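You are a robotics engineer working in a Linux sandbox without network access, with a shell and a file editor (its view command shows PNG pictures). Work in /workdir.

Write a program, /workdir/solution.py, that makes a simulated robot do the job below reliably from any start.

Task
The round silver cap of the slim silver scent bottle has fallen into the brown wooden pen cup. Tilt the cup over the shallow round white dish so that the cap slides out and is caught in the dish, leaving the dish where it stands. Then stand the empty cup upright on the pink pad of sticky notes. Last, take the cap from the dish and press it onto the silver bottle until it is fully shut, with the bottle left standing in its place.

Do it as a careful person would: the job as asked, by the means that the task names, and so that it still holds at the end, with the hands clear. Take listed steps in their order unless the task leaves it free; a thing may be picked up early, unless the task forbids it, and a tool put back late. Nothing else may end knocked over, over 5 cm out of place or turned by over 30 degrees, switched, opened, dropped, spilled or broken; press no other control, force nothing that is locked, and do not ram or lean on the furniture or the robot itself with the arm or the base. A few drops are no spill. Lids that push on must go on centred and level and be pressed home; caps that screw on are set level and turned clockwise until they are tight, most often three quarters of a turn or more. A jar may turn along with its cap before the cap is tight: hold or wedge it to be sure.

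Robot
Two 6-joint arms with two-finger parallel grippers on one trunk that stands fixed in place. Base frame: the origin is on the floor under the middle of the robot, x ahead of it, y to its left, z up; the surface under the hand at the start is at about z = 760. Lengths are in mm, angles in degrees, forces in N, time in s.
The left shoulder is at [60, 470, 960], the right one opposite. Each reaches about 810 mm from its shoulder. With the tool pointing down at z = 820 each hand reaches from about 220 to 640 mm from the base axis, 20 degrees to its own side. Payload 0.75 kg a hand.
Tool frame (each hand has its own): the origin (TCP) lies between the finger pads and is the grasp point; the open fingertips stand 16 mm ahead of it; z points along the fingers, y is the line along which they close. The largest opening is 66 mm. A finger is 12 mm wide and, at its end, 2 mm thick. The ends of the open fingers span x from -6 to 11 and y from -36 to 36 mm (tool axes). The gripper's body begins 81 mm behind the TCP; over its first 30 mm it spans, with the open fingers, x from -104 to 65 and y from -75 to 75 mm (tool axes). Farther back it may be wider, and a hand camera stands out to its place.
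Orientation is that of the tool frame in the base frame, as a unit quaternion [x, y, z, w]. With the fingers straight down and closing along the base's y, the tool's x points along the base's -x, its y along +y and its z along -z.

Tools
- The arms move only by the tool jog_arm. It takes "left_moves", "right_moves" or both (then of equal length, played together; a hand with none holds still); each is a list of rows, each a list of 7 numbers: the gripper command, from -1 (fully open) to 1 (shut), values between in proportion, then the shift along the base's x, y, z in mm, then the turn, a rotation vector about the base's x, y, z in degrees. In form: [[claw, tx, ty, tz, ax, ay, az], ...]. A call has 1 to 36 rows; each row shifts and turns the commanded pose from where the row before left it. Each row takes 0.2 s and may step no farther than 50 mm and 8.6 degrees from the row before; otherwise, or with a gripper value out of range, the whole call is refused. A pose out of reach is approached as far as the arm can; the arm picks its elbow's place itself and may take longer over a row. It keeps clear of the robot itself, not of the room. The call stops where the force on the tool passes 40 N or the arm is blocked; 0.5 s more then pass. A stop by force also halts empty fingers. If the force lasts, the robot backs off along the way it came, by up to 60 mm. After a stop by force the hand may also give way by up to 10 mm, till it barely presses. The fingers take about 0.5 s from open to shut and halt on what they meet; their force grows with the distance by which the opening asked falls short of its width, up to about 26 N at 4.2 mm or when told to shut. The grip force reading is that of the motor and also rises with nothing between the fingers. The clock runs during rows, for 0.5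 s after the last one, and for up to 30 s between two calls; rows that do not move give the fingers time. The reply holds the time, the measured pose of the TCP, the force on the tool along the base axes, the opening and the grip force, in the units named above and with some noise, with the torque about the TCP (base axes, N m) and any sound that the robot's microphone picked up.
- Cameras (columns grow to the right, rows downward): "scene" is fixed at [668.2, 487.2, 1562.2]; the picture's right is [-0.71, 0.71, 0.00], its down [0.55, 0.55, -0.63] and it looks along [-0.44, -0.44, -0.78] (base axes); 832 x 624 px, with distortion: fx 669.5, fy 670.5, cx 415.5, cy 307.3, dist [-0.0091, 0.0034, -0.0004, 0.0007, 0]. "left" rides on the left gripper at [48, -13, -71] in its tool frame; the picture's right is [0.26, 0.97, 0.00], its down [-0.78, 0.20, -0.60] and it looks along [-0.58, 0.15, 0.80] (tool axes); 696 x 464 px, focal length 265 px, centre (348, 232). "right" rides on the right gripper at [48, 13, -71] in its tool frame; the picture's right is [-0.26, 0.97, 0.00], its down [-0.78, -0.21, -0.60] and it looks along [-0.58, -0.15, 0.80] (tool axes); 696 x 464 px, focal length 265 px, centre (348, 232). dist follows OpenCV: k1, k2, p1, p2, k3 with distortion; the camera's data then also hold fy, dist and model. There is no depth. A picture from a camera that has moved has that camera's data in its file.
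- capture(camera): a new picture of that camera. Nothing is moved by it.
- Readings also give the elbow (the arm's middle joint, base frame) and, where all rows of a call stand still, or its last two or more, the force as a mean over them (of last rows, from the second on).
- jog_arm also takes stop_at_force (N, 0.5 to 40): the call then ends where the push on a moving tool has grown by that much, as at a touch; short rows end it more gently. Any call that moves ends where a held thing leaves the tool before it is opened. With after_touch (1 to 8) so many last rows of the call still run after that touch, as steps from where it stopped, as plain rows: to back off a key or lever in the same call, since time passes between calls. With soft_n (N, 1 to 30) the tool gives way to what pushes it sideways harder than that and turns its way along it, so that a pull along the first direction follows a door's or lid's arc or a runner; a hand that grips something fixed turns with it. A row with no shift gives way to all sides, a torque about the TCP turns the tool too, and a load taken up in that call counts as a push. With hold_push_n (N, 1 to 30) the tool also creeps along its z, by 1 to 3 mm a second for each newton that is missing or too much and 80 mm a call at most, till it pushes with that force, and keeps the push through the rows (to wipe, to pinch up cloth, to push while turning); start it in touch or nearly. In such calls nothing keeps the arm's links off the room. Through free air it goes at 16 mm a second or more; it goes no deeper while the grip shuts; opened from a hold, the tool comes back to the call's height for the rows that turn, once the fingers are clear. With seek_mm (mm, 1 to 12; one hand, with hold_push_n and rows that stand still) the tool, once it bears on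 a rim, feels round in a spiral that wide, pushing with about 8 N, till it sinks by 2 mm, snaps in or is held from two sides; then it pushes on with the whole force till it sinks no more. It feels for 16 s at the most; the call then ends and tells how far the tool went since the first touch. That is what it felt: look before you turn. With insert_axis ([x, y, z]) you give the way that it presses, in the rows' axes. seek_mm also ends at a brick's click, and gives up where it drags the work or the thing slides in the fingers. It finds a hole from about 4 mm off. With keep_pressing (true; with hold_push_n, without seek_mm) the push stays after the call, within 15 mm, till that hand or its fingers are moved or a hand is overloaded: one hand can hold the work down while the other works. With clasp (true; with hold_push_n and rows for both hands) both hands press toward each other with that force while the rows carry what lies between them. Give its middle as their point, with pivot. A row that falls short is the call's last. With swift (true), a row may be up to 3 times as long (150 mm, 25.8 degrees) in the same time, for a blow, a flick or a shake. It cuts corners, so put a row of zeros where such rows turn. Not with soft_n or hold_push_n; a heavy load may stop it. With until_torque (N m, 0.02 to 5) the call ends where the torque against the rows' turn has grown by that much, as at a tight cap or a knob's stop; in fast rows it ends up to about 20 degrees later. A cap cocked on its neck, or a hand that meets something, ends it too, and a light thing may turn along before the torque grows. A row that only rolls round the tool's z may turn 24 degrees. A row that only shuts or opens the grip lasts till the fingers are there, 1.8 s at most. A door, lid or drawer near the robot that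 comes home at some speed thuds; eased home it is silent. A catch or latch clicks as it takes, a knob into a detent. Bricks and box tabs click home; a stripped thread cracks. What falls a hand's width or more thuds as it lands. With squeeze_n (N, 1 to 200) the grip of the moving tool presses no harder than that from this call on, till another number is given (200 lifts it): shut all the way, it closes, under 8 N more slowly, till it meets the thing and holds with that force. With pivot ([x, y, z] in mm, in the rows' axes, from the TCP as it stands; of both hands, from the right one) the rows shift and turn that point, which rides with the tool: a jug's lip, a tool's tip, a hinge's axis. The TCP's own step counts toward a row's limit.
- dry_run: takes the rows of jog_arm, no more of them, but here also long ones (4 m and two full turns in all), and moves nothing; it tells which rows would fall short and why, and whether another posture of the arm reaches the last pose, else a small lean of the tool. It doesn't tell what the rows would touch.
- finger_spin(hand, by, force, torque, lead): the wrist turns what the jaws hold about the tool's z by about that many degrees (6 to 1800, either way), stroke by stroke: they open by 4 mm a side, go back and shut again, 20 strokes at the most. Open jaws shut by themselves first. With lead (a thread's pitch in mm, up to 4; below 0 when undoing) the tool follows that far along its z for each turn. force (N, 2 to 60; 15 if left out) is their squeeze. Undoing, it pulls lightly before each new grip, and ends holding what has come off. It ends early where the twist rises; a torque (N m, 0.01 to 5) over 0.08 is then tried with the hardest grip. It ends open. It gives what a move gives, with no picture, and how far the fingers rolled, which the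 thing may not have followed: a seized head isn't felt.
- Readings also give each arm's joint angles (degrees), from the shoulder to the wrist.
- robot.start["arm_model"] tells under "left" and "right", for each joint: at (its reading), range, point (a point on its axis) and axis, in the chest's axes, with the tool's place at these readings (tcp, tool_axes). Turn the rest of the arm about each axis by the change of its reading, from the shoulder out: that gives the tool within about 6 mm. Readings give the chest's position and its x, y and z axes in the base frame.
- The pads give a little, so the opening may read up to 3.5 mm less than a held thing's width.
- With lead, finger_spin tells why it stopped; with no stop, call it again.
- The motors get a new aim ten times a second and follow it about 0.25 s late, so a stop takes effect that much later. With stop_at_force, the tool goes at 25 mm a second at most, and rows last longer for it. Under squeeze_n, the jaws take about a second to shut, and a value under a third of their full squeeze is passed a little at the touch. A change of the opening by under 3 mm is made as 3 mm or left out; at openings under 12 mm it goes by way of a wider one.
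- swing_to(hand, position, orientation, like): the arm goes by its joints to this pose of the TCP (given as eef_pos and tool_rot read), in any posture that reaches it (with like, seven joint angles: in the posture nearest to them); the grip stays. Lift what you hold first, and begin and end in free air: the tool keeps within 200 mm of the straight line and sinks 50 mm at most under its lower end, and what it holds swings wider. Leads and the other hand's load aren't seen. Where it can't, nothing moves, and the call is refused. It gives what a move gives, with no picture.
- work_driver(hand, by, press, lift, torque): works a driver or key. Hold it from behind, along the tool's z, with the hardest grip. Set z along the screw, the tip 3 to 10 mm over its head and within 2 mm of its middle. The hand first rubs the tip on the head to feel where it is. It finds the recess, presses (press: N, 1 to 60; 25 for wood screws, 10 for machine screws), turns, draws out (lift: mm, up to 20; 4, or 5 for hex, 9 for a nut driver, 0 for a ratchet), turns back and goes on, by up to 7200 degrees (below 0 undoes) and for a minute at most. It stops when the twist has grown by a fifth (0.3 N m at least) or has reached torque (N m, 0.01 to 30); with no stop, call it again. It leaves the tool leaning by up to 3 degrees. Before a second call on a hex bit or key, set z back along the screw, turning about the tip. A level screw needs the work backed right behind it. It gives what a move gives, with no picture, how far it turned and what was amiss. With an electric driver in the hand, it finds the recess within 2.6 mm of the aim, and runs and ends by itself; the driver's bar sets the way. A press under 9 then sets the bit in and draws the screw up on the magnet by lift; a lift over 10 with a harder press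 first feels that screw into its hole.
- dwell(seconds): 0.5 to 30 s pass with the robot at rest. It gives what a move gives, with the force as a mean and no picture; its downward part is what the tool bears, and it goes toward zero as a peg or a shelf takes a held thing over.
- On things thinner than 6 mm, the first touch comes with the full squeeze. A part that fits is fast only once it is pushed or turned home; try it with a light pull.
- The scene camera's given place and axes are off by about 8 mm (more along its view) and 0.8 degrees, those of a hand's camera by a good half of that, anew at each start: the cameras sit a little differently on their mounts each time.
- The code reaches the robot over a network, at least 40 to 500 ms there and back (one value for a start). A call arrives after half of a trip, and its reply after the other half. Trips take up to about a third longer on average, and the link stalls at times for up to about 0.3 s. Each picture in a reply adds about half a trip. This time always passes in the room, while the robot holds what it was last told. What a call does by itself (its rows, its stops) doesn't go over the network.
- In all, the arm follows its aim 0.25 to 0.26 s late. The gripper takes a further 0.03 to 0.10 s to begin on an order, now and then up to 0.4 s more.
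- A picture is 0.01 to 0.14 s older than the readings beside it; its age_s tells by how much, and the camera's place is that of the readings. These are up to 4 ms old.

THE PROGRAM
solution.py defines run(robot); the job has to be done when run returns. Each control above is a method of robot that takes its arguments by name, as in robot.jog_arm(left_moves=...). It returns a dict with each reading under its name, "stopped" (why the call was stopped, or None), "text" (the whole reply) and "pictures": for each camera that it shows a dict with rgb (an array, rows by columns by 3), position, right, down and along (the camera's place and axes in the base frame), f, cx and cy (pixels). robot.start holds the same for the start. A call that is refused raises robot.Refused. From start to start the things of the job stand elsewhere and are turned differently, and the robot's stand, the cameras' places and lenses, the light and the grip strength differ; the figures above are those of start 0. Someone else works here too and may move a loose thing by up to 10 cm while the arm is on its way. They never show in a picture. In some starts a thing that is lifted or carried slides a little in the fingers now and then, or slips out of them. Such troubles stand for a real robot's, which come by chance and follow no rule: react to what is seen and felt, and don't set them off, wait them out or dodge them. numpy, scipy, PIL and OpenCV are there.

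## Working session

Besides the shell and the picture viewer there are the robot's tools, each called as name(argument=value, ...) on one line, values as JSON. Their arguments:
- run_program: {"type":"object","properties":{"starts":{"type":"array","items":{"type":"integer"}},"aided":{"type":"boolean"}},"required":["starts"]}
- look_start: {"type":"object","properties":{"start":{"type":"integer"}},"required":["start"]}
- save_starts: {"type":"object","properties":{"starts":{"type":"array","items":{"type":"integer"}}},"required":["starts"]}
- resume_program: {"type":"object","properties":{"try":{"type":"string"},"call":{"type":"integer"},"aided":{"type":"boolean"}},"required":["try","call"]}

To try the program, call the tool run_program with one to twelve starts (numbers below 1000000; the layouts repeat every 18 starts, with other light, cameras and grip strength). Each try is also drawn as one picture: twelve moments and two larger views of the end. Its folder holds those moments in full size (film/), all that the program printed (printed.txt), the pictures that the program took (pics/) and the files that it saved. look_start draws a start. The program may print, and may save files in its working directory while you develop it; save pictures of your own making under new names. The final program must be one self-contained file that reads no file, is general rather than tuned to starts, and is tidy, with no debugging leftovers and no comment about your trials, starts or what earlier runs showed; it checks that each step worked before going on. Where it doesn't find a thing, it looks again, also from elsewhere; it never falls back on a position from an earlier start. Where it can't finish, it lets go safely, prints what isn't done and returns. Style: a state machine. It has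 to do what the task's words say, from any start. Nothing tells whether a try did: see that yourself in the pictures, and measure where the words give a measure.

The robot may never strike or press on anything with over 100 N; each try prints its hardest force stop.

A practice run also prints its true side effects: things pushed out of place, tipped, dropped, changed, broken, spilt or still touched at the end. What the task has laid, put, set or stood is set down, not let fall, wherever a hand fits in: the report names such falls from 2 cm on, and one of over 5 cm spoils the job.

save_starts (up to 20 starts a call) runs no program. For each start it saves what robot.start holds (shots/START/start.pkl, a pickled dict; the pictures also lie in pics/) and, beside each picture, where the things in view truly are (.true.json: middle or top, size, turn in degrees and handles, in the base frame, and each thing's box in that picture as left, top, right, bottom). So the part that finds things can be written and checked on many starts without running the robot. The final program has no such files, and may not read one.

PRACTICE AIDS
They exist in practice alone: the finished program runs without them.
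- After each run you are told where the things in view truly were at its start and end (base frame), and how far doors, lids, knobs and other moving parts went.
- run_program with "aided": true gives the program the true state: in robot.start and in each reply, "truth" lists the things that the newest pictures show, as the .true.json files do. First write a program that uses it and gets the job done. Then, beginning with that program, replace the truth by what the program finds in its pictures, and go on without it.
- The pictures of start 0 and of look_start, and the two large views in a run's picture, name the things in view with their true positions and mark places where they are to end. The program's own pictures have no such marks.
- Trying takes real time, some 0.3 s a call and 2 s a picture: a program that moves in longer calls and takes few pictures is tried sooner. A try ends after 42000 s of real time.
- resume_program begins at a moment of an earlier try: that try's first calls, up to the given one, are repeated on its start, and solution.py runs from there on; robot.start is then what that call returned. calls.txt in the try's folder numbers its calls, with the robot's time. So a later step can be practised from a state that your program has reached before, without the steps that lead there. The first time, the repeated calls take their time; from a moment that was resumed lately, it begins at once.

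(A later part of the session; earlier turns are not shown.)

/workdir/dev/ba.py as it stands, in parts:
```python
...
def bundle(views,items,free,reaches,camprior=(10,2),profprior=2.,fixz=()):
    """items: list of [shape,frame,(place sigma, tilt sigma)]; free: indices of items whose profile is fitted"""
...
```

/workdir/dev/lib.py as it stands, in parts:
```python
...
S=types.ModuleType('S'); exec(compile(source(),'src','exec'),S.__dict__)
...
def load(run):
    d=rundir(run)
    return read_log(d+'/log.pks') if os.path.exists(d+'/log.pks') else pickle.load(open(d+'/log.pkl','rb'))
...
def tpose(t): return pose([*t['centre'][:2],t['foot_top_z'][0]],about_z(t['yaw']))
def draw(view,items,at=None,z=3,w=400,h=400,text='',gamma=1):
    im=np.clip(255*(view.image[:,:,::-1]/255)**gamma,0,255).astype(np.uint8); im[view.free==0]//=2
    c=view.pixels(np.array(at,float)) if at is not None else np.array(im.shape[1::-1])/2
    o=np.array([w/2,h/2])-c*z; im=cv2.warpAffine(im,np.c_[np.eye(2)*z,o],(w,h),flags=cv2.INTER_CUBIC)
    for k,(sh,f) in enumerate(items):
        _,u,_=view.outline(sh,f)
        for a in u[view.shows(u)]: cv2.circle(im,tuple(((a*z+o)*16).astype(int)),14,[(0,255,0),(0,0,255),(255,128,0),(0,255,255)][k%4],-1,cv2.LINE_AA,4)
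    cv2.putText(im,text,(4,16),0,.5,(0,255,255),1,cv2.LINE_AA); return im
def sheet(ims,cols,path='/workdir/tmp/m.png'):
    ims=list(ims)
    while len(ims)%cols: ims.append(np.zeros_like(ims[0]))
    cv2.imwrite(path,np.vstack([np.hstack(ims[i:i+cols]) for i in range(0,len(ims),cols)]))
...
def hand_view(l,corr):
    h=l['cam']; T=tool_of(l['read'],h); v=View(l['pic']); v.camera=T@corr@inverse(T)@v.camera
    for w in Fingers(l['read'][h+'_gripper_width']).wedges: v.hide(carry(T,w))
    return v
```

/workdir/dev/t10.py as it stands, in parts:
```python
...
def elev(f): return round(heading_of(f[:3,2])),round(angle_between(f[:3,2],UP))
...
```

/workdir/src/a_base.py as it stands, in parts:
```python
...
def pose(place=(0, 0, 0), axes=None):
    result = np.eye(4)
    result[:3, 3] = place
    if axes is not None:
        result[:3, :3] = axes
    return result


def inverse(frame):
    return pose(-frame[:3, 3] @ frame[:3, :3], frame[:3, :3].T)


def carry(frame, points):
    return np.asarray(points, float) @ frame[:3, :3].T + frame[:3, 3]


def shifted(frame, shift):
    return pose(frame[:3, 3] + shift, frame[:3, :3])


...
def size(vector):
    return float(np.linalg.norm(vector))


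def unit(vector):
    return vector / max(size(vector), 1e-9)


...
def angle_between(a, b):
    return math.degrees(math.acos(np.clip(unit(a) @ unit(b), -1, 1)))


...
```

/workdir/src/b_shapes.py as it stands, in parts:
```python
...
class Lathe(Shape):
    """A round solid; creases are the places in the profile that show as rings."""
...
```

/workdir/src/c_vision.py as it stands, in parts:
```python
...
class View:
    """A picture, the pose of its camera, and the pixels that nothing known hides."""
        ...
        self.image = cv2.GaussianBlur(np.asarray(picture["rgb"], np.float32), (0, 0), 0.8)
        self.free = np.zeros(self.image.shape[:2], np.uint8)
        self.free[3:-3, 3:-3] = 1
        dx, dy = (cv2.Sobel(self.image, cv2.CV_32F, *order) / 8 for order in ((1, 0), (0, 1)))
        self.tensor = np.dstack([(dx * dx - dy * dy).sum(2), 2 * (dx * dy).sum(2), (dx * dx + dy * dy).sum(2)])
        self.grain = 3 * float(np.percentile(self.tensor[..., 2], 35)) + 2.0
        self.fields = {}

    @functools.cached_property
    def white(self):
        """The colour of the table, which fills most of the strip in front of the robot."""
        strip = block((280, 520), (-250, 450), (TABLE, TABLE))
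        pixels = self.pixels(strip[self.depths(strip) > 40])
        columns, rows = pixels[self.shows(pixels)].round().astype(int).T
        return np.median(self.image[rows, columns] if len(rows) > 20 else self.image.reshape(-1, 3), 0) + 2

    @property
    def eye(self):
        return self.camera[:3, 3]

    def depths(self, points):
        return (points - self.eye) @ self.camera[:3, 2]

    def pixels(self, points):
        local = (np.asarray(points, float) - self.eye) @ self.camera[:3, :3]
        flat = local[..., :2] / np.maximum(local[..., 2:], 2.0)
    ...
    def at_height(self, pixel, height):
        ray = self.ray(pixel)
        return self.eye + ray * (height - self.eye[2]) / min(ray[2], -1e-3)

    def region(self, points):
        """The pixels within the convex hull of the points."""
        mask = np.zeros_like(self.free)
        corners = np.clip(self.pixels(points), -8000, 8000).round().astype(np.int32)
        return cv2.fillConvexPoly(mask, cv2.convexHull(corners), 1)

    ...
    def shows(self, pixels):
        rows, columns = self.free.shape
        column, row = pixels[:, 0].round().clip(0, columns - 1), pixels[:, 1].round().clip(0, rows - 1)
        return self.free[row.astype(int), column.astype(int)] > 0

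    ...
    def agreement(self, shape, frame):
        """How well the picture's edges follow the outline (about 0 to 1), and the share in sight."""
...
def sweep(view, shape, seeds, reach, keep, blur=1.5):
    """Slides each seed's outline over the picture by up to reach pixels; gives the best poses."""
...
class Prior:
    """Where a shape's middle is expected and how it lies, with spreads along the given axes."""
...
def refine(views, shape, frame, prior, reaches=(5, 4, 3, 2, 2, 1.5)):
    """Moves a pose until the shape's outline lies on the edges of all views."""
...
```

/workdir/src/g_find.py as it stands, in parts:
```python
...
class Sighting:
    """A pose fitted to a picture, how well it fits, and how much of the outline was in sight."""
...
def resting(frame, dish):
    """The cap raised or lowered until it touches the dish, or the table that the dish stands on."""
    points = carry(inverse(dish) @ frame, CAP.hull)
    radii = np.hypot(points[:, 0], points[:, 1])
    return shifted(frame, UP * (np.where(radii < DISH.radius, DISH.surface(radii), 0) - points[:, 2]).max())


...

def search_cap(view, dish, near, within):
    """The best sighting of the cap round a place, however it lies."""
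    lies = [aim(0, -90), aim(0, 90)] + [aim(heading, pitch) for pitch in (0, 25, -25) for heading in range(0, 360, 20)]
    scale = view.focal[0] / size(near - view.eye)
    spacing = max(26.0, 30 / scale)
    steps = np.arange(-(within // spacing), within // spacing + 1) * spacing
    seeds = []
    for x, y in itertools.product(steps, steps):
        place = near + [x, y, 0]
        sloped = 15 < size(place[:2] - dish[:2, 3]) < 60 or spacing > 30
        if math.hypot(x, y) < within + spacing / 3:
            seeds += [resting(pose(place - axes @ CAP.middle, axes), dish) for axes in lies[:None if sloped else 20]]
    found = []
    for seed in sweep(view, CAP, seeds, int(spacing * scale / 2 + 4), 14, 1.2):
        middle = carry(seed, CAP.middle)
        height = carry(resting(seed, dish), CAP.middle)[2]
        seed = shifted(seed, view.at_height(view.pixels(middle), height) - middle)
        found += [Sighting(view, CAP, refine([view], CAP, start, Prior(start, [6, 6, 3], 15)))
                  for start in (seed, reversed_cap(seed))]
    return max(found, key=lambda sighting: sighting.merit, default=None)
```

View /workdir/tmp/m.png

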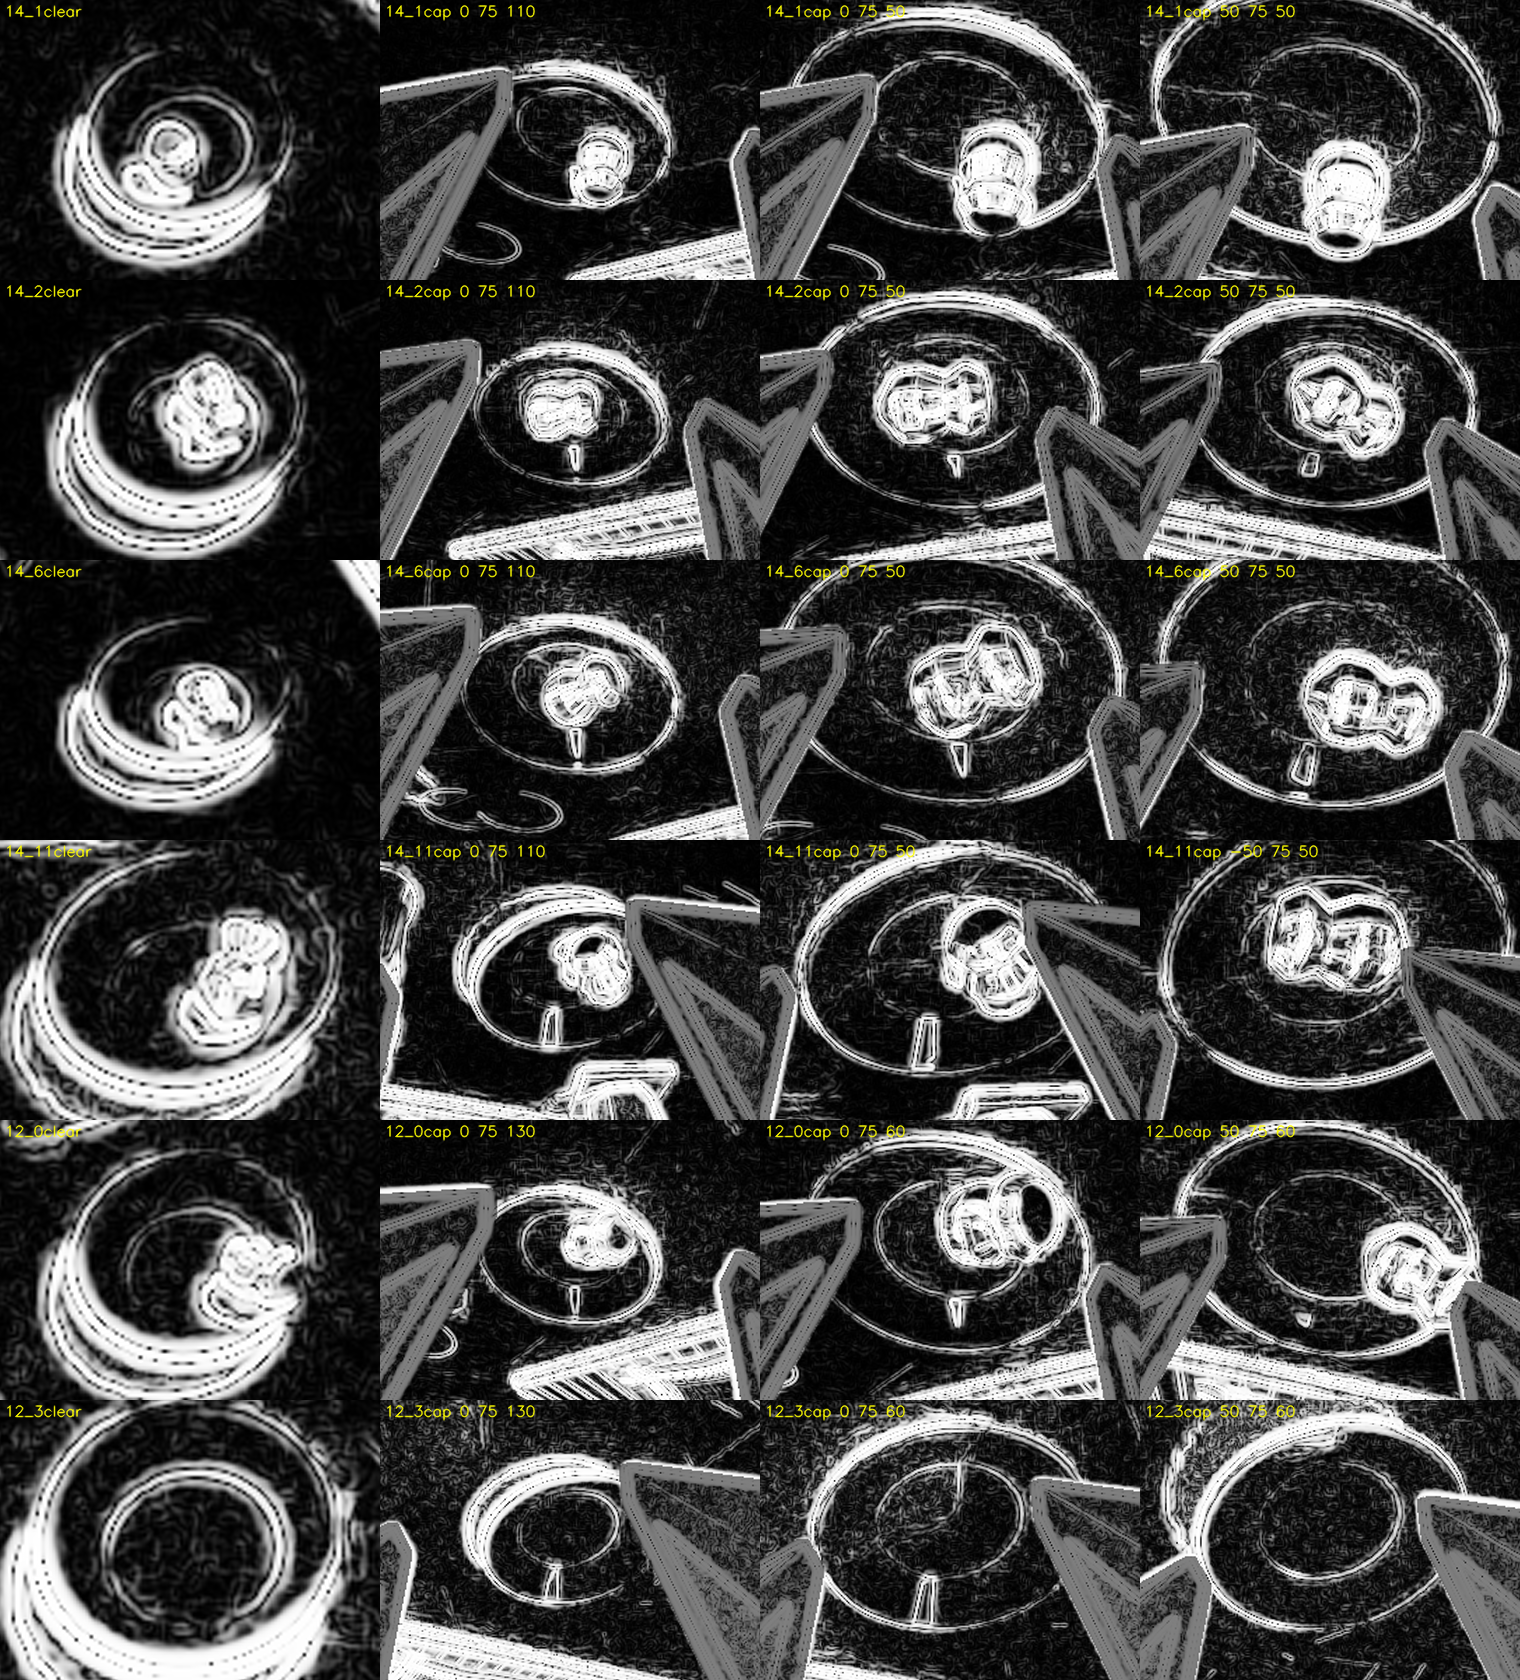

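```bash
cd /workdir; python3 - <<'EOF'
s=open('src/g_find.py').read()
s=s[:s.index('def search_cap')]+'''def glitter_spot(view, dish, near, within):
    """The place round near where most of a cap-sized patch glitters, and that share of the patch."""
    level = dish[2, 3] + 21
    steps = np.arange(-within, within + 1, 2.0)
    places = np.array([(near[0] + x, near[1] + y, level) for x in steps for y in steps if math.hypot(x, y) <= within])
    places = places[view.depths(places) > 40]
    places = places[view.shows(view.pixels(places))]
    if not len(places):
        return near, 0.0
    scale = view.focal[0] / view.depths(places).mean()
    columns, rows = view.pixels(places).round().astype(int).T
    core, wide = (cv2.GaussianBlur(view.glitter * view.free, (0, 0), width * scale)[rows, columns] for width in (5, 10))
    best = np.argmax(core + wide)
    return places[best], float(core[best])


def cap_cover(view, frame):
    """The glitter that the cap's silhouette takes in, less the smooth ground; near 1 at best."""
    rings = carry(frame, CAP.hull).reshape(len(CAP.profile), -1, 3)
    inside = np.max([view.region(np.vstack(pair)) for pair in zip(rings, rings[1:])], 0) * view.free > 0
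    return float((2 * view.glitter[inside] - 1).sum() * (view.depths(rings[3]).mean() / view.focal[0]) ** 2 / 760)


def search_cap(view, dish, spot):
    """Sightings of the cap at a spot, however it lies; best first."""
    lies = [aim(0, -90), aim(0, 90)] + [aim(heading, pitch) for pitch in (0, 25, -25) for heading in range(0, 360, 15)]
    reach = int(9 * view.focal[0] / view.depths(spot))

    def lowered(frame):
        middle = carry(frame, CAP.middle)
        return shifted(frame, view.at_height(view.pixels(middle), carry(resting(frame, dish), CAP.middle)[2]) - middle)

    seeds = sweep(view, CAP, [lowered(pose(spot - axes @ CAP.middle, axes)) for axes in lies], reach, 150, 1.2)
    seeds = sorted(seeds, key=lambda seed: -view.agreement(CAP, seed)[0] - COVER * cap_cover(view, seed))[:12]
    found = []
    for seed in [*seeds, *map(reversed_cap, seeds[:6])]:
        seed = lowered(seed)
        sighting = Sighting(view, CAP, refine([view], CAP, seed, Prior(seed, [6, 6, 3], 12)))
        sighting.cover = cap_cover(view, sighting.frame)
        sighting.merit += COVER * sighting.cover
        found.append(sighting)
    return sorted(found, key=lambda sighting: -sighting.merit)


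COVER = 1.0
'''
open('src/g_find.py','w').write(s)
s=open('src/c_vision.py').read()
s=s.replace('''    @property
    def eye(self):''','''    @functools.cached_property
    def glitter(self):
        """Near 1 where the picture has fine detail, as on polished metal, and near 0 where it is smooth."""
        detail = np.log(self.image + 12)
        detail -= cv2.GaussianBlur(detail, (0, 0), 2.5)
        energy = sum(cv2.Sobel(detail, cv2.CV_32F, *order) ** 2 for order in ((1, 0), (0, 1))).sum(2)
        return cv2.GaussianBlur(energy / (energy + 20 * np.percentile(energy[self.free > 0], 25)), (0, 0), 1.0)

    @property
    def eye(self):''')
open('src/c_vision.py','w').write(s)
EOF
cat > dev/t12.py <<'EOF'
from lib import *
from t10 import elev
cases=pickle.load(open('/workdir/tmp/capcases.pkl','rb')); ims=[]
if len(sys.argv)>1: S.COVER=float(sys.argv[1])
for c in cases:
    l=c['l']; v=View(l['pic']) if l['cam']=='scene' else hand_view(l,c['mount']); D=c['D']; t0=time.time()
    spot,sh=glitter_spot(v,D,D[:3,3],42); true=np.array(c['cap']['centre'])-tpose(c['dish'])[:3,3]
    if v.fixed or c['run']=='12_3': print(c['run'],c['tag'],'spot',round(sh,2),spot-D[:3,3]-true); continue
    ss=search_cap(v,D,spot); s=ss[0]; alt=[x for x in ss if angle_between(x.frame[:3,2],s.frame[:3,2])>25][:1]
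    print(c['run'],c['tag'],'spot',round(sh,2),'fit',round(s.fit,2),round(s.cover,2),carry(s.frame,CAP.middle)-D[:3,3]-true,elev(s.frame),c['cap']['tilt'],'alt',[(round(s.merit-a.merit,2),elev(a.frame)) for a in alt],round(time.time()-t0,1))
    ims.append(draw(v,[(CAP,s.frame)],carry(s.frame,CAP.middle),z=2.5,w=300,h=260,text=f"{c['run']} {c['tag']}"))
sheet(ims,6)
EOF
python3 dev/t12.py
```

```text
14_1 clear spot 0.9 [17. 10. -6.]
14_1 cap 0 75 110 spot 0.97 fit 0.78 0.93 [-3.05  3.32  1.28] (51, 179) 180 alt [(0.26, (-39, 67))] 0.4
14_1 cap 0 75 50 spot 0.96 fit 0.79 0.8 [-4.48  3.51  1.76] (-54, 177) 180 alt [(0.3, (148, 88))] 0.4
14_1 cap 50 75 50 spot 0.96 fit 0.86 0.83 [-5.65 -0.35  2.32] (-76, 178) 180 alt [(0.39, (18, 68))] 0.4
14_1 cap -50 75 50 spot 0.93 fit 0.86 0.74 [-1.51  5.55  2.46] (-53, 176) 180 alt [(0.39, (-80, 69))] 0.4
14_2 clear spot 0.94 [10.  3.  1.]
14_2 cap 0 75 110 spot 0.96 fit 0.66 0.97 [-7.11  4.99  6.53] (-108, 91) 90 alt [(0.14, (-139, 63))] 0.4
14_2 cap 0 75 50 spot 0.93 fit 0.64 0.87 [-4.46  1.51  1.34] (-108, 91) 90 alt [(0.15, (-134, 62))] 0.4
14_2 cap 50 75 50 spot 0.92 fit 0.76 0.85 [-5.9  -2.08  4.15] (-109, 89) 90 alt [(0.37, (59, 90))] 0.4
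14_2 cap -50 75 50 spot 0.94 fit 0.72 0.78 [-0.81  4.82  4.5 ] (-107, 94) 90 alt [(0.32, (-92, 121))] 0.4
14_6 clear spot 0.93 [17. 28.  1.]
14_6 cap 0 75 110 spot 0.94 fit 0.71 0.87 [-3.64  2.64  3.8 ] (-89, 90) 90 alt [(0.34, (-56, 105))] 0.4
14_6 cap 0 75 50 spot 0.87 fit 0.78 0.75 [-1.92  0.88  1.15] (-91, 90) 90 alt [(0.43, (-123, 59))] 0.5
14_6 cap 50 75 50 spot 0.82 fit 0.69 0.65 [-5.58 -2.91  6.11] (-94, 85) 90 alt [(0.28, (-111, 61))] 0.4
14_6 cap -50 75 50 spot 0.89 fit 0.75 0.64 [1.08 2.54 2.29] (-90, 90) 90 alt [(0.3, (-115, 118))] 0.5
14_11 clear spot 0.85 [11. 15.  1.]
14_11 cap 0 75 110 spot 0.96 fit 0.73 0.83 [-3.39 -5.61  5.2 ] (53, 91) 90 alt [(0.25, (32, 173))] 0.4
14_11 cap 0 75 50 spot 0.92 fit 0.65 0.66 [-3.19 -4.21  4.38] (53, 92) 90 alt [(0.26, (-117, 66))] 0.4
14_11 cap -50 75 50 spot 0.88 fit 0.68 0.73 [-1.73  0.55  0.99] (54, 90) 90 alt [(0.3, (75, 62))] 0.5
12_0 clear spot 0.86 [ 8.  4. -7.]
12_0 cap 0 75 130 spot 0.96 fit 0.81 0.78 [-4.4   4.32  7.59] (-85, 122) 119 alt [(0.33, (93, 65))] 0.4
12_0 cap 0 75 60 spot 0.92 fit 0.75 0.58 [-2.3   0.45  2.89] (-85, 121) 119 alt [(0.29, (-43, 90))] 0.5
12_0 cap 50 75 60 spot 0.9 fit 0.51 0.75 [-3.96 -3.99  4.24] (-85, 119) 119 alt [(0.0, (-133, 59))] 0.4
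12_0 cap -50 75 60 spot 0.83 fit 0.96 0.46 [3.2  4.9  6.18] (-86, 121) 119 alt [(0.51, (93, 60))] 0.4
12_0 cap 0 60 60 spot 0.9 fit 0.73 0.46 [-2.3  -4.58  0.15] (139, 56) 119 alt [(0.16, (-43, 90))] 0.4
12_3 clear spot 0.48 [ 83. 101. -84.]
12_3 cap 0 75 130 spot 0.46 [ 97.  81. -84.]
12_3 cap 0 75 60 spot 0.4 [ 27.  43. -84.]
12_3 cap 50 75 60 spot 0.19 [ 59.  25. -84.]
12_3 cap -50 75 60 spot 0.36 [ 99.  55. -84.]
12_3 cap 0 60 60 spot 0.25 [ 19.  55. -84.]
```

View /workdir/tmp/m.png

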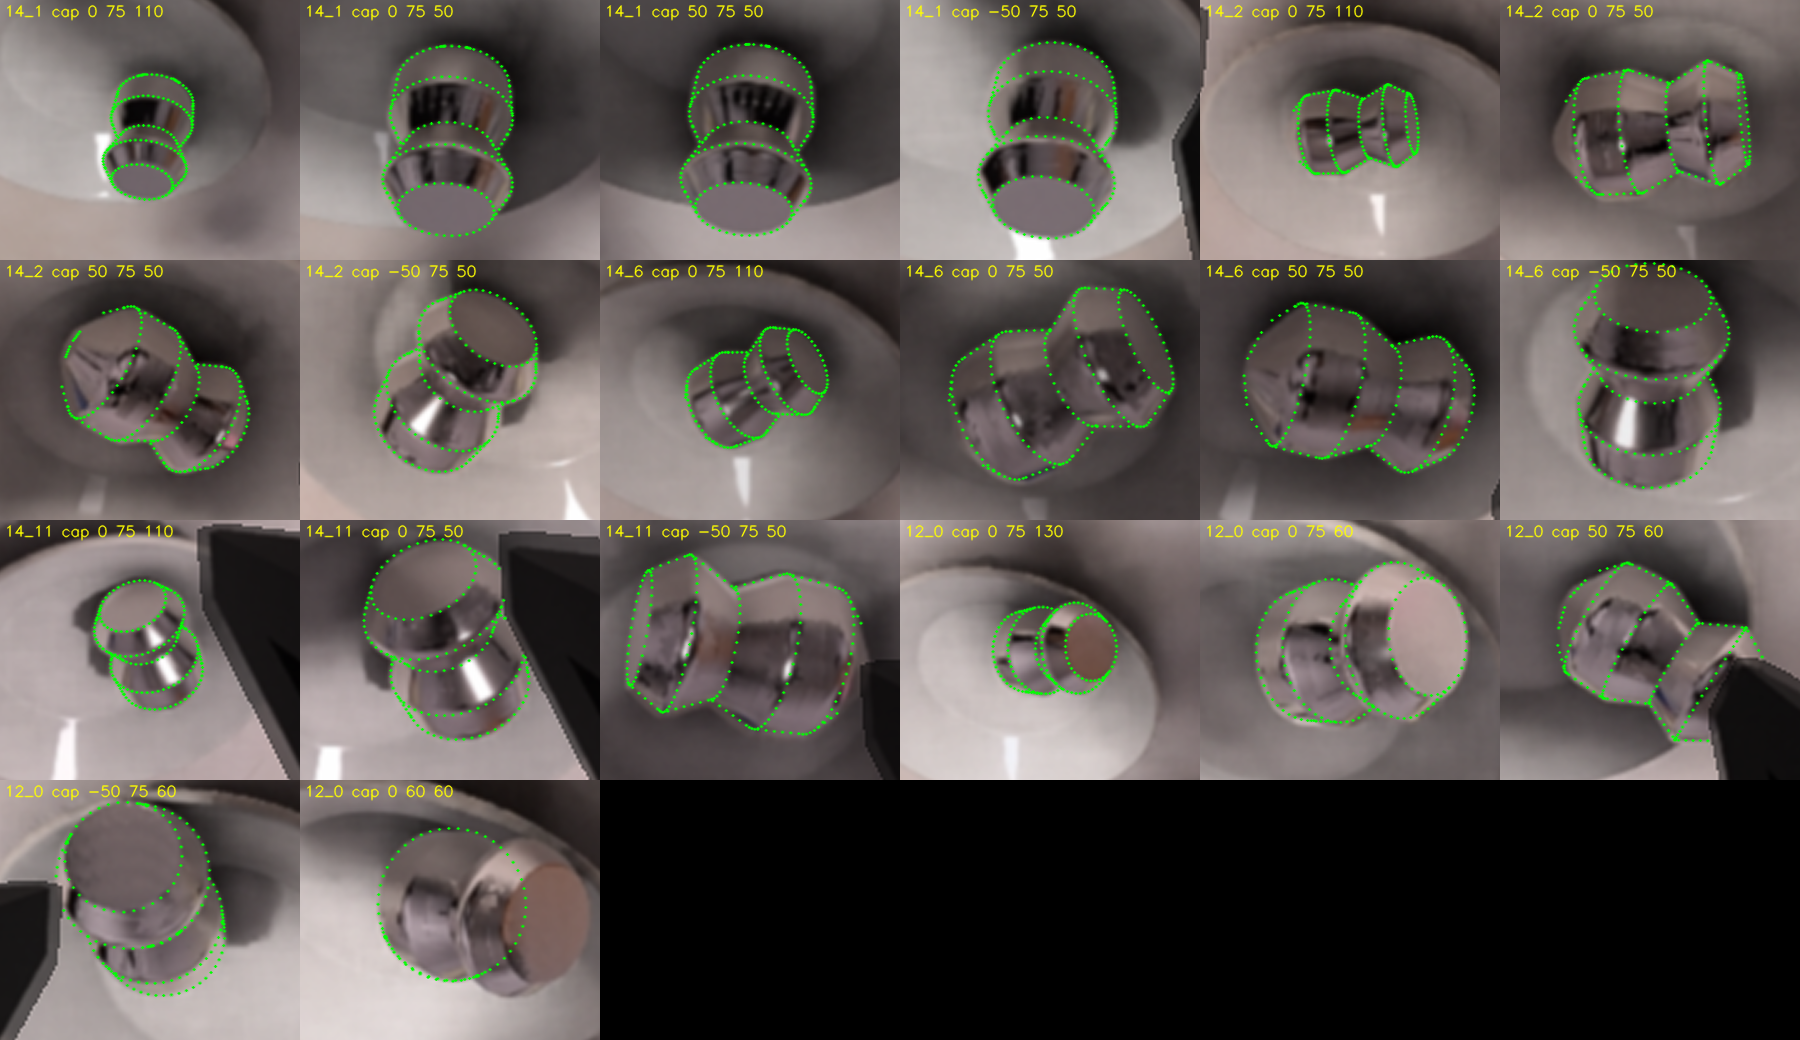

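```bash
cd /workdir; cat dev/ba.py; grep -n "bundle" dev/*.py | head; ls runs/010_start0 runs/011_start5; python3 - <<'EOF'
import sys; sys.path.insert(0,'dev')
from lib import *
for r in('7','8','9','10_0','10_5','11'):
    try: L=load(r); print(r,[(i,l['tag'],l['cam'][0]) for i,l in enumerate(L)])
    except Exception as e: print(r,e)
EOF
```

```text
from lib import *
def slopes(view,points,pixels,normals):
    return np.stack([((view.pixels(points+s)-pixels)*normals).sum(1)*10 for s in np.eye(3)/10],1)
def bundle(views,items,free,reaches,camprior=(10,2),profprior=2.,fixz=()):
    """items: list of [shape,frame,(place sigma, tilt sigma)]; free: indices of items whose profile is fitted"""
    cam0=[v.camera.copy() for v in views]; fr0=[it[1].copy() for it in items]; pr0={k:items[k][0].profile.copy() for k in free}
    nv=6*len(views); ni=6*len(items); off={}; n=nv+ni
    for k in free: off[k]=n; n+=2*len(items[k][0].profile)
    for reach in reaches:
        A=[];b=[];W=[]
        for i,v in enumerate(views):
            for k,(sh,f,_) in enumerate(items):
                P,u,nn=v.outline(sh,f); s=v.shows(u)
                if s.sum()<8: continue
                P,u,nn=P[s],u[s],nn[s]; g,w=v.nearest_edges(u,nn,reach); sl=slopes(v,P,u,nn)
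                J=np.zeros((len(P),n)); J[:,6*i:6*i+6]=-np.c_[sl,np.radians(np.cross(P-v.eye,sl))]
                J[:,nv+6*k:nv+6*k+6]=np.c_[sl,np.radians(np.cross(P-carry(f,sh.middle),sl))]
                if k in free:
                    Lc=carry(inverse(f),P); rad=Lc*[1,1,0]; rad/=np.linalg.norm(rad,axis=1)[:,None]; rad=rad@f[:3,:3].T
                    for j in range(len(sh.profile)):
                        h=np.interp(Lc[:,2],sh.profile[:,1],np.eye(len(sh.profile))[j])
                        J[:,off[k]+2*j]=h*(rad*sl).sum(1); J[:,off[k]+2*j+1]=h*(sl@f[:3,2])
                A.append(J);b.append(g);W.append(w)
        A=np.vstack(A);b=np.concatenate(b);W=np.concatenate(W)
        sig=np.zeros(n);cur=np.zeros(n)
        for i,v in enumerate(views): sig[6*i:6*i+6]=np.repeat(camprior,3); cur[6*i:6*i+6]=np.concatenate(difference(cam0[i],v.camera))
        for k,(sh,f,p) in enumerate(items):
            sig[nv+6*k:nv+6*k+6]=np.r_[np.broadcast_to(p[0],3),np.broadcast_to(p[1],3)]; cur[nv+6*k:nv+6*k+6]=np.r_[carry(f,sh.middle)-carry(fr0[k],sh.middle),difference(fr0[k],f)[1]]
        for k in free:
            m=len(pr0[k]); s_=np.full((m,2),profprior); s_[0,1]=.001
            for kk,j in fixz:
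                if kk==k: s_[j,1]=.001
            sig[off[k]:off[k]+2*m]=s_.ravel(); cur[off[k]:off[k]+2*m]=(items[k][0].profile-pr0[k]).ravel()
        st=np.zeros(n)
        for sc in(1,.5,.3,.25):
            t=W/(1+((b-A@st)/(sc*reach))**2)/(.5*reach)**2
            st=np.linalg.solve(A.T@(A*t[:,None])+np.diag(1/sig**2),A.T@(t*b)-cur/sig**2)
        for i,v in enumerate(views): v.camera=shifted(turned(v.camera,turn(st[6*i+3:6*i+6]),v.eye.copy()),st[6*i:6*i+3])
        for k,it in enumerate(items):
            s=st[nv+6*k:nv+6*k+6]; it[1]=shifted(turned(it[1],turn(s[3:]),carry(it[1],it[0].middle)),s[:3])
        for k in free:
            p=items[k][0].profile; p+=st[off[k]:off[k]+p.size].reshape(-1,2); p[:,1]=np.maximum.accumulate(p[:,1]-np.arange(len(p))*.05)+np.arange(len(p))*.05
    return np.median(abs(b))
if __name__=='__main__':
    st,tr=shot(0); T,T2,a=mount_of(st,'left'); corr=inverse(T2)@T
    L=load(7); c=np.array([388,53,787.])
    cap=Lathe([(8.7,0),(11.3,6),(11.3,7.5),(8,14.5),(12.5,23),(12,30.5),(7,35.5),(1,38)],1.0,creases=[0,1,2,3,4,5,7])
    f0=pose(c-19*aim(18,24)[:,2],aim(18,24)); dish=tpose(tr[NAMES['dish']]); V=[]
    for l in L[2:10]:
        v=hand_view(l,corr); f=sweep(v,CAP,[f0],30,1)[0]; f=refine([v],CAP,f,Prior(f,6,2))
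        v.camera=shifted(v.camera,c-carry(f,CAP.middle)); V.append(v)
    items=[[cap,f0,(.5,10)],[DISH,dish,(.5,.05)]]
    print(bundle(V,items,[],[6,5,4,4]))
    print(bundle(V,items,[0],[4,4,3,3,3,2,2,2,2,2],fixz=[(0,7)]))
    print(cap.profile.round(1).tolist()); f=items[0][1]; print(carry(f,cap.middle),heading_of(f[:3,2]),angle_between(f[:3,2],UP),items[1][1][:3,3])
    sheet([draw(v,[(cap,f),(DISH,items[1][1])],carry(f,cap.middle),4.5,495,495) for v in V],4)
dev/ba.py:4:def bundle(views,items,free,reaches,camprior=(10,2),profprior=2.,fixz=()):
dev/ba.py:53:    print(bundle(V,items,[],[6,5,4,4]))
dev/ba.py:54:    print(bundle(V,items,[0],[4,4,3,3,3,2,2,2,2,2],fixz=[(0,7)]))
runs/010_start0:
calls.txt
film
film.png
log.pks
pics
printed.txt
solution.py

runs/011_start5:
calls.txt
film
film.png
log.pks
pics
printed.txt
solution.py
steps.pkl
7 [(0, 's', 's'), (1, 'far', 'l'), (2, '-22_90', 'l'), (3, '23_90', 'l'), (4, '68_90', 'l'), (5, '113_90', 'l'), (6, '-22_70', 'l'), (7, '-22_55', 'l'), (8, '-72_55', 'l'), (9, '-72_70', 'l'), (10, 's', 's')]
8 [(0, '', 's'), (1, 'appr', 'l'), (2, 'appr', 'l'), (3, 'appr', 'l'), (4, 'at', 'l'), (5, 'shut', 'l'), (6, '', 's'), (7, 'appr', 'l'), (8, 'appr', 'l'), (9, 'appr', 'l'), (10, 'at', 'l'), (11, 'shut', 'l'), (12, '', 's'), (13, 'appr', 'l'), (14, 'appr', 'l'), (15, 'appr', 'l'), (16, 'at', 'l'), (17, 'shut', 'l'), (18, '', 's'), (19, 'appr', 'l'), (20, 'appr', 'l'), (21, 'appr', 'l'), (22, 'at', 'l'), (23, 'shut', 'l'), (24, '', 's'), (25, 'appr', 'l'), (26, 'appr', 'l'), (27, 'appr', 'l'), (28, 'at', 'l'), (29, 'shut', 'l'), (30, '', 's'), (31, 'appr', 'l'), (32, 'appr', 'l'), (33, 'appr', 'l'), (34, 'at', 'l'), (35, 'shut', 'l')]
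9 [Errno 2] No such file or directory: '/workdir/runs/009_start0/log.pkl'
10_0 [(0, '', 's'), (1, '', 'r'), (2, '', 'l')]
10_5 [(0, '', 's'), (1, '', 'r'), (2, '', 'l')]
11 [(0, '', 's'), (1, '', 'r'), (2, '', 'l')]
```

```bash
cd /workdir; cat > dev/t13.py <<'EOF'
from lib import *
from ba import bundle
from t10 import elev
cases=pickle.load(open('/workdir/tmp/capcases.pkl','rb')); V=[]; meta=[]
for c in cases:
    l=c['l']
    if l['cam']=='scene' or c['run']=='12_3' or c['tag'] in('cap 0 60 60',): continue
    v=hand_view(l,c['mount']); D=c['D']; spot,_=glitter_spot(v,D,D[:3,3],42); s=search_cap(v,D,spot)[0]
    meta.append((c,v.camera.copy())); v.camera=inverse(s.frame)@v.camera; V.append(v)
cap=Lathe(CAP.profile.copy(),1.0,creases=[0,1,2,3,4,5])
near=[v for v in V if size(v.eye)<175]
items=[[cap,np.eye(4),(.01,.01)]]
print(bundle(near,items,[0],[3,3,3,2,2,2,2,1.5,1.5,1.5],camprior=(20,10),fixz=[(0,6)]))
print(cap.profile.round(2).tolist())
print(bundle(V,items,[],[3,2,2,1.5,1.5],camprior=(20,10)))
for (c,cam),v in zip(meta,V):
    f=cam@inverse(v.camera); m=carry(f,cap.middle); print(c['run'],c['tag'],round(size(v.eye-cap.middle)),m-c['cap']['centre'],'ray',unit(m-cam[:3,3]),elev(f),round(v.agreement(cap,np.eye(4))[0],2))
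sheet([draw(v,[(cap,np.eye(4))],cap.middle,4,360,360) for v in near],5)
EOF
python3 dev/t13.py
```

```text
0.32494685502856513
[[8.9, 0.0], [12.33, 5.69], [9.07, 13.14], [12.65, 20.92], [12.4, 29.91], [6.86, 34.89], [2.76, 38.0]]
0.31999088650557284
14_1 cap 0 75 110 200 [-8.28 -0.58  9.85] ray [ 0.6  -0.51 -0.61] (-86, 179) 0.74
14_1 cap 0 75 50 133 [-6.01  1.35  7.07] ray [ 0.65 -0.46 -0.6 ] (-79, 178) 0.86
14_1 cap 50 75 50 133 [-12.66  -4.56   2.22] ray [ 0.76  0.13 -0.64] (-114, 178) 0.93
14_1 cap -50 75 50 129 [1.08 1.9  6.82] ray [ 0.13 -0.75 -0.65] (-49, 177) 0.88
14_2 cap 0 75 110 199 [-5.54  0.39  7.53] ray [ 0.56 -0.46 -0.69] (-107, 91) 0.61
14_2 cap 0 75 50 132 [-5.47 -0.65  6.69] ray [ 0.56 -0.41 -0.72] (-108, 90) 0.66
14_2 cap 50 75 50 135 [-5.48 -7.01  8.28] ray [ 0.66  0.23 -0.71] (-107, 91) 0.74
14_2 cap -50 75 50 135 [-0.32  3.28  3.92] ray [-0.   -0.67 -0.74] (-107, 92) 0.72
14_6 cap 0 75 110 179 [-4.54  1.82  8.53] ray [ 0.51 -0.5  -0.7 ] (-89, 91) 0.77
14_6 cap 0 75 50 116 [-2.72  0.21  5.62] ray [ 0.5  -0.43 -0.75] (-90, 90) 0.71
14_6 cap 50 75 50 120 [-7.28 -3.71  5.91] ray [ 0.61  0.23 -0.76] (-92, 88) 0.66
14_6 cap -50 75 50 117 [ 1.29 -0.13  8.12] ray [-0.11 -0.67 -0.74] (-91, 88) 0.75
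14_11 cap 0 75 110 193 [-5.8  -1.95  8.76] ray [ 0.48  0.55 -0.68] (54, 90) 0.75
14_11 cap 0 75 50 128 [-2.74 -1.75  6.62] ray [ 0.46  0.56 -0.69] (54, 91) 0.72
14_11 cap -50 75 50 112 [-4.75  3.03  6.22] ray [ 0.6  -0.06 -0.8 ] (53, 90) 0.74
12_0 cap 0 75 130 196 [-5.93  6.63  3.1 ] ray [ 0.47 -0.44 -0.76] (-85, 121) 0.81
12_0 cap 0 75 60 121 [-2.22  5.39  2.39] ray [ 0.47 -0.35 -0.81] (-84, 120) 0.86
12_0 cap 50 75 60 131 [-3.22  2.04  4.28] ray [ 0.61  0.32 -0.73] (-85, 120) 0.64
12_0 cap -50 75 60 126 [0.85 6.47 6.37] ray [-0.21 -0.59 -0.78] (-86, 121) 0.94
```

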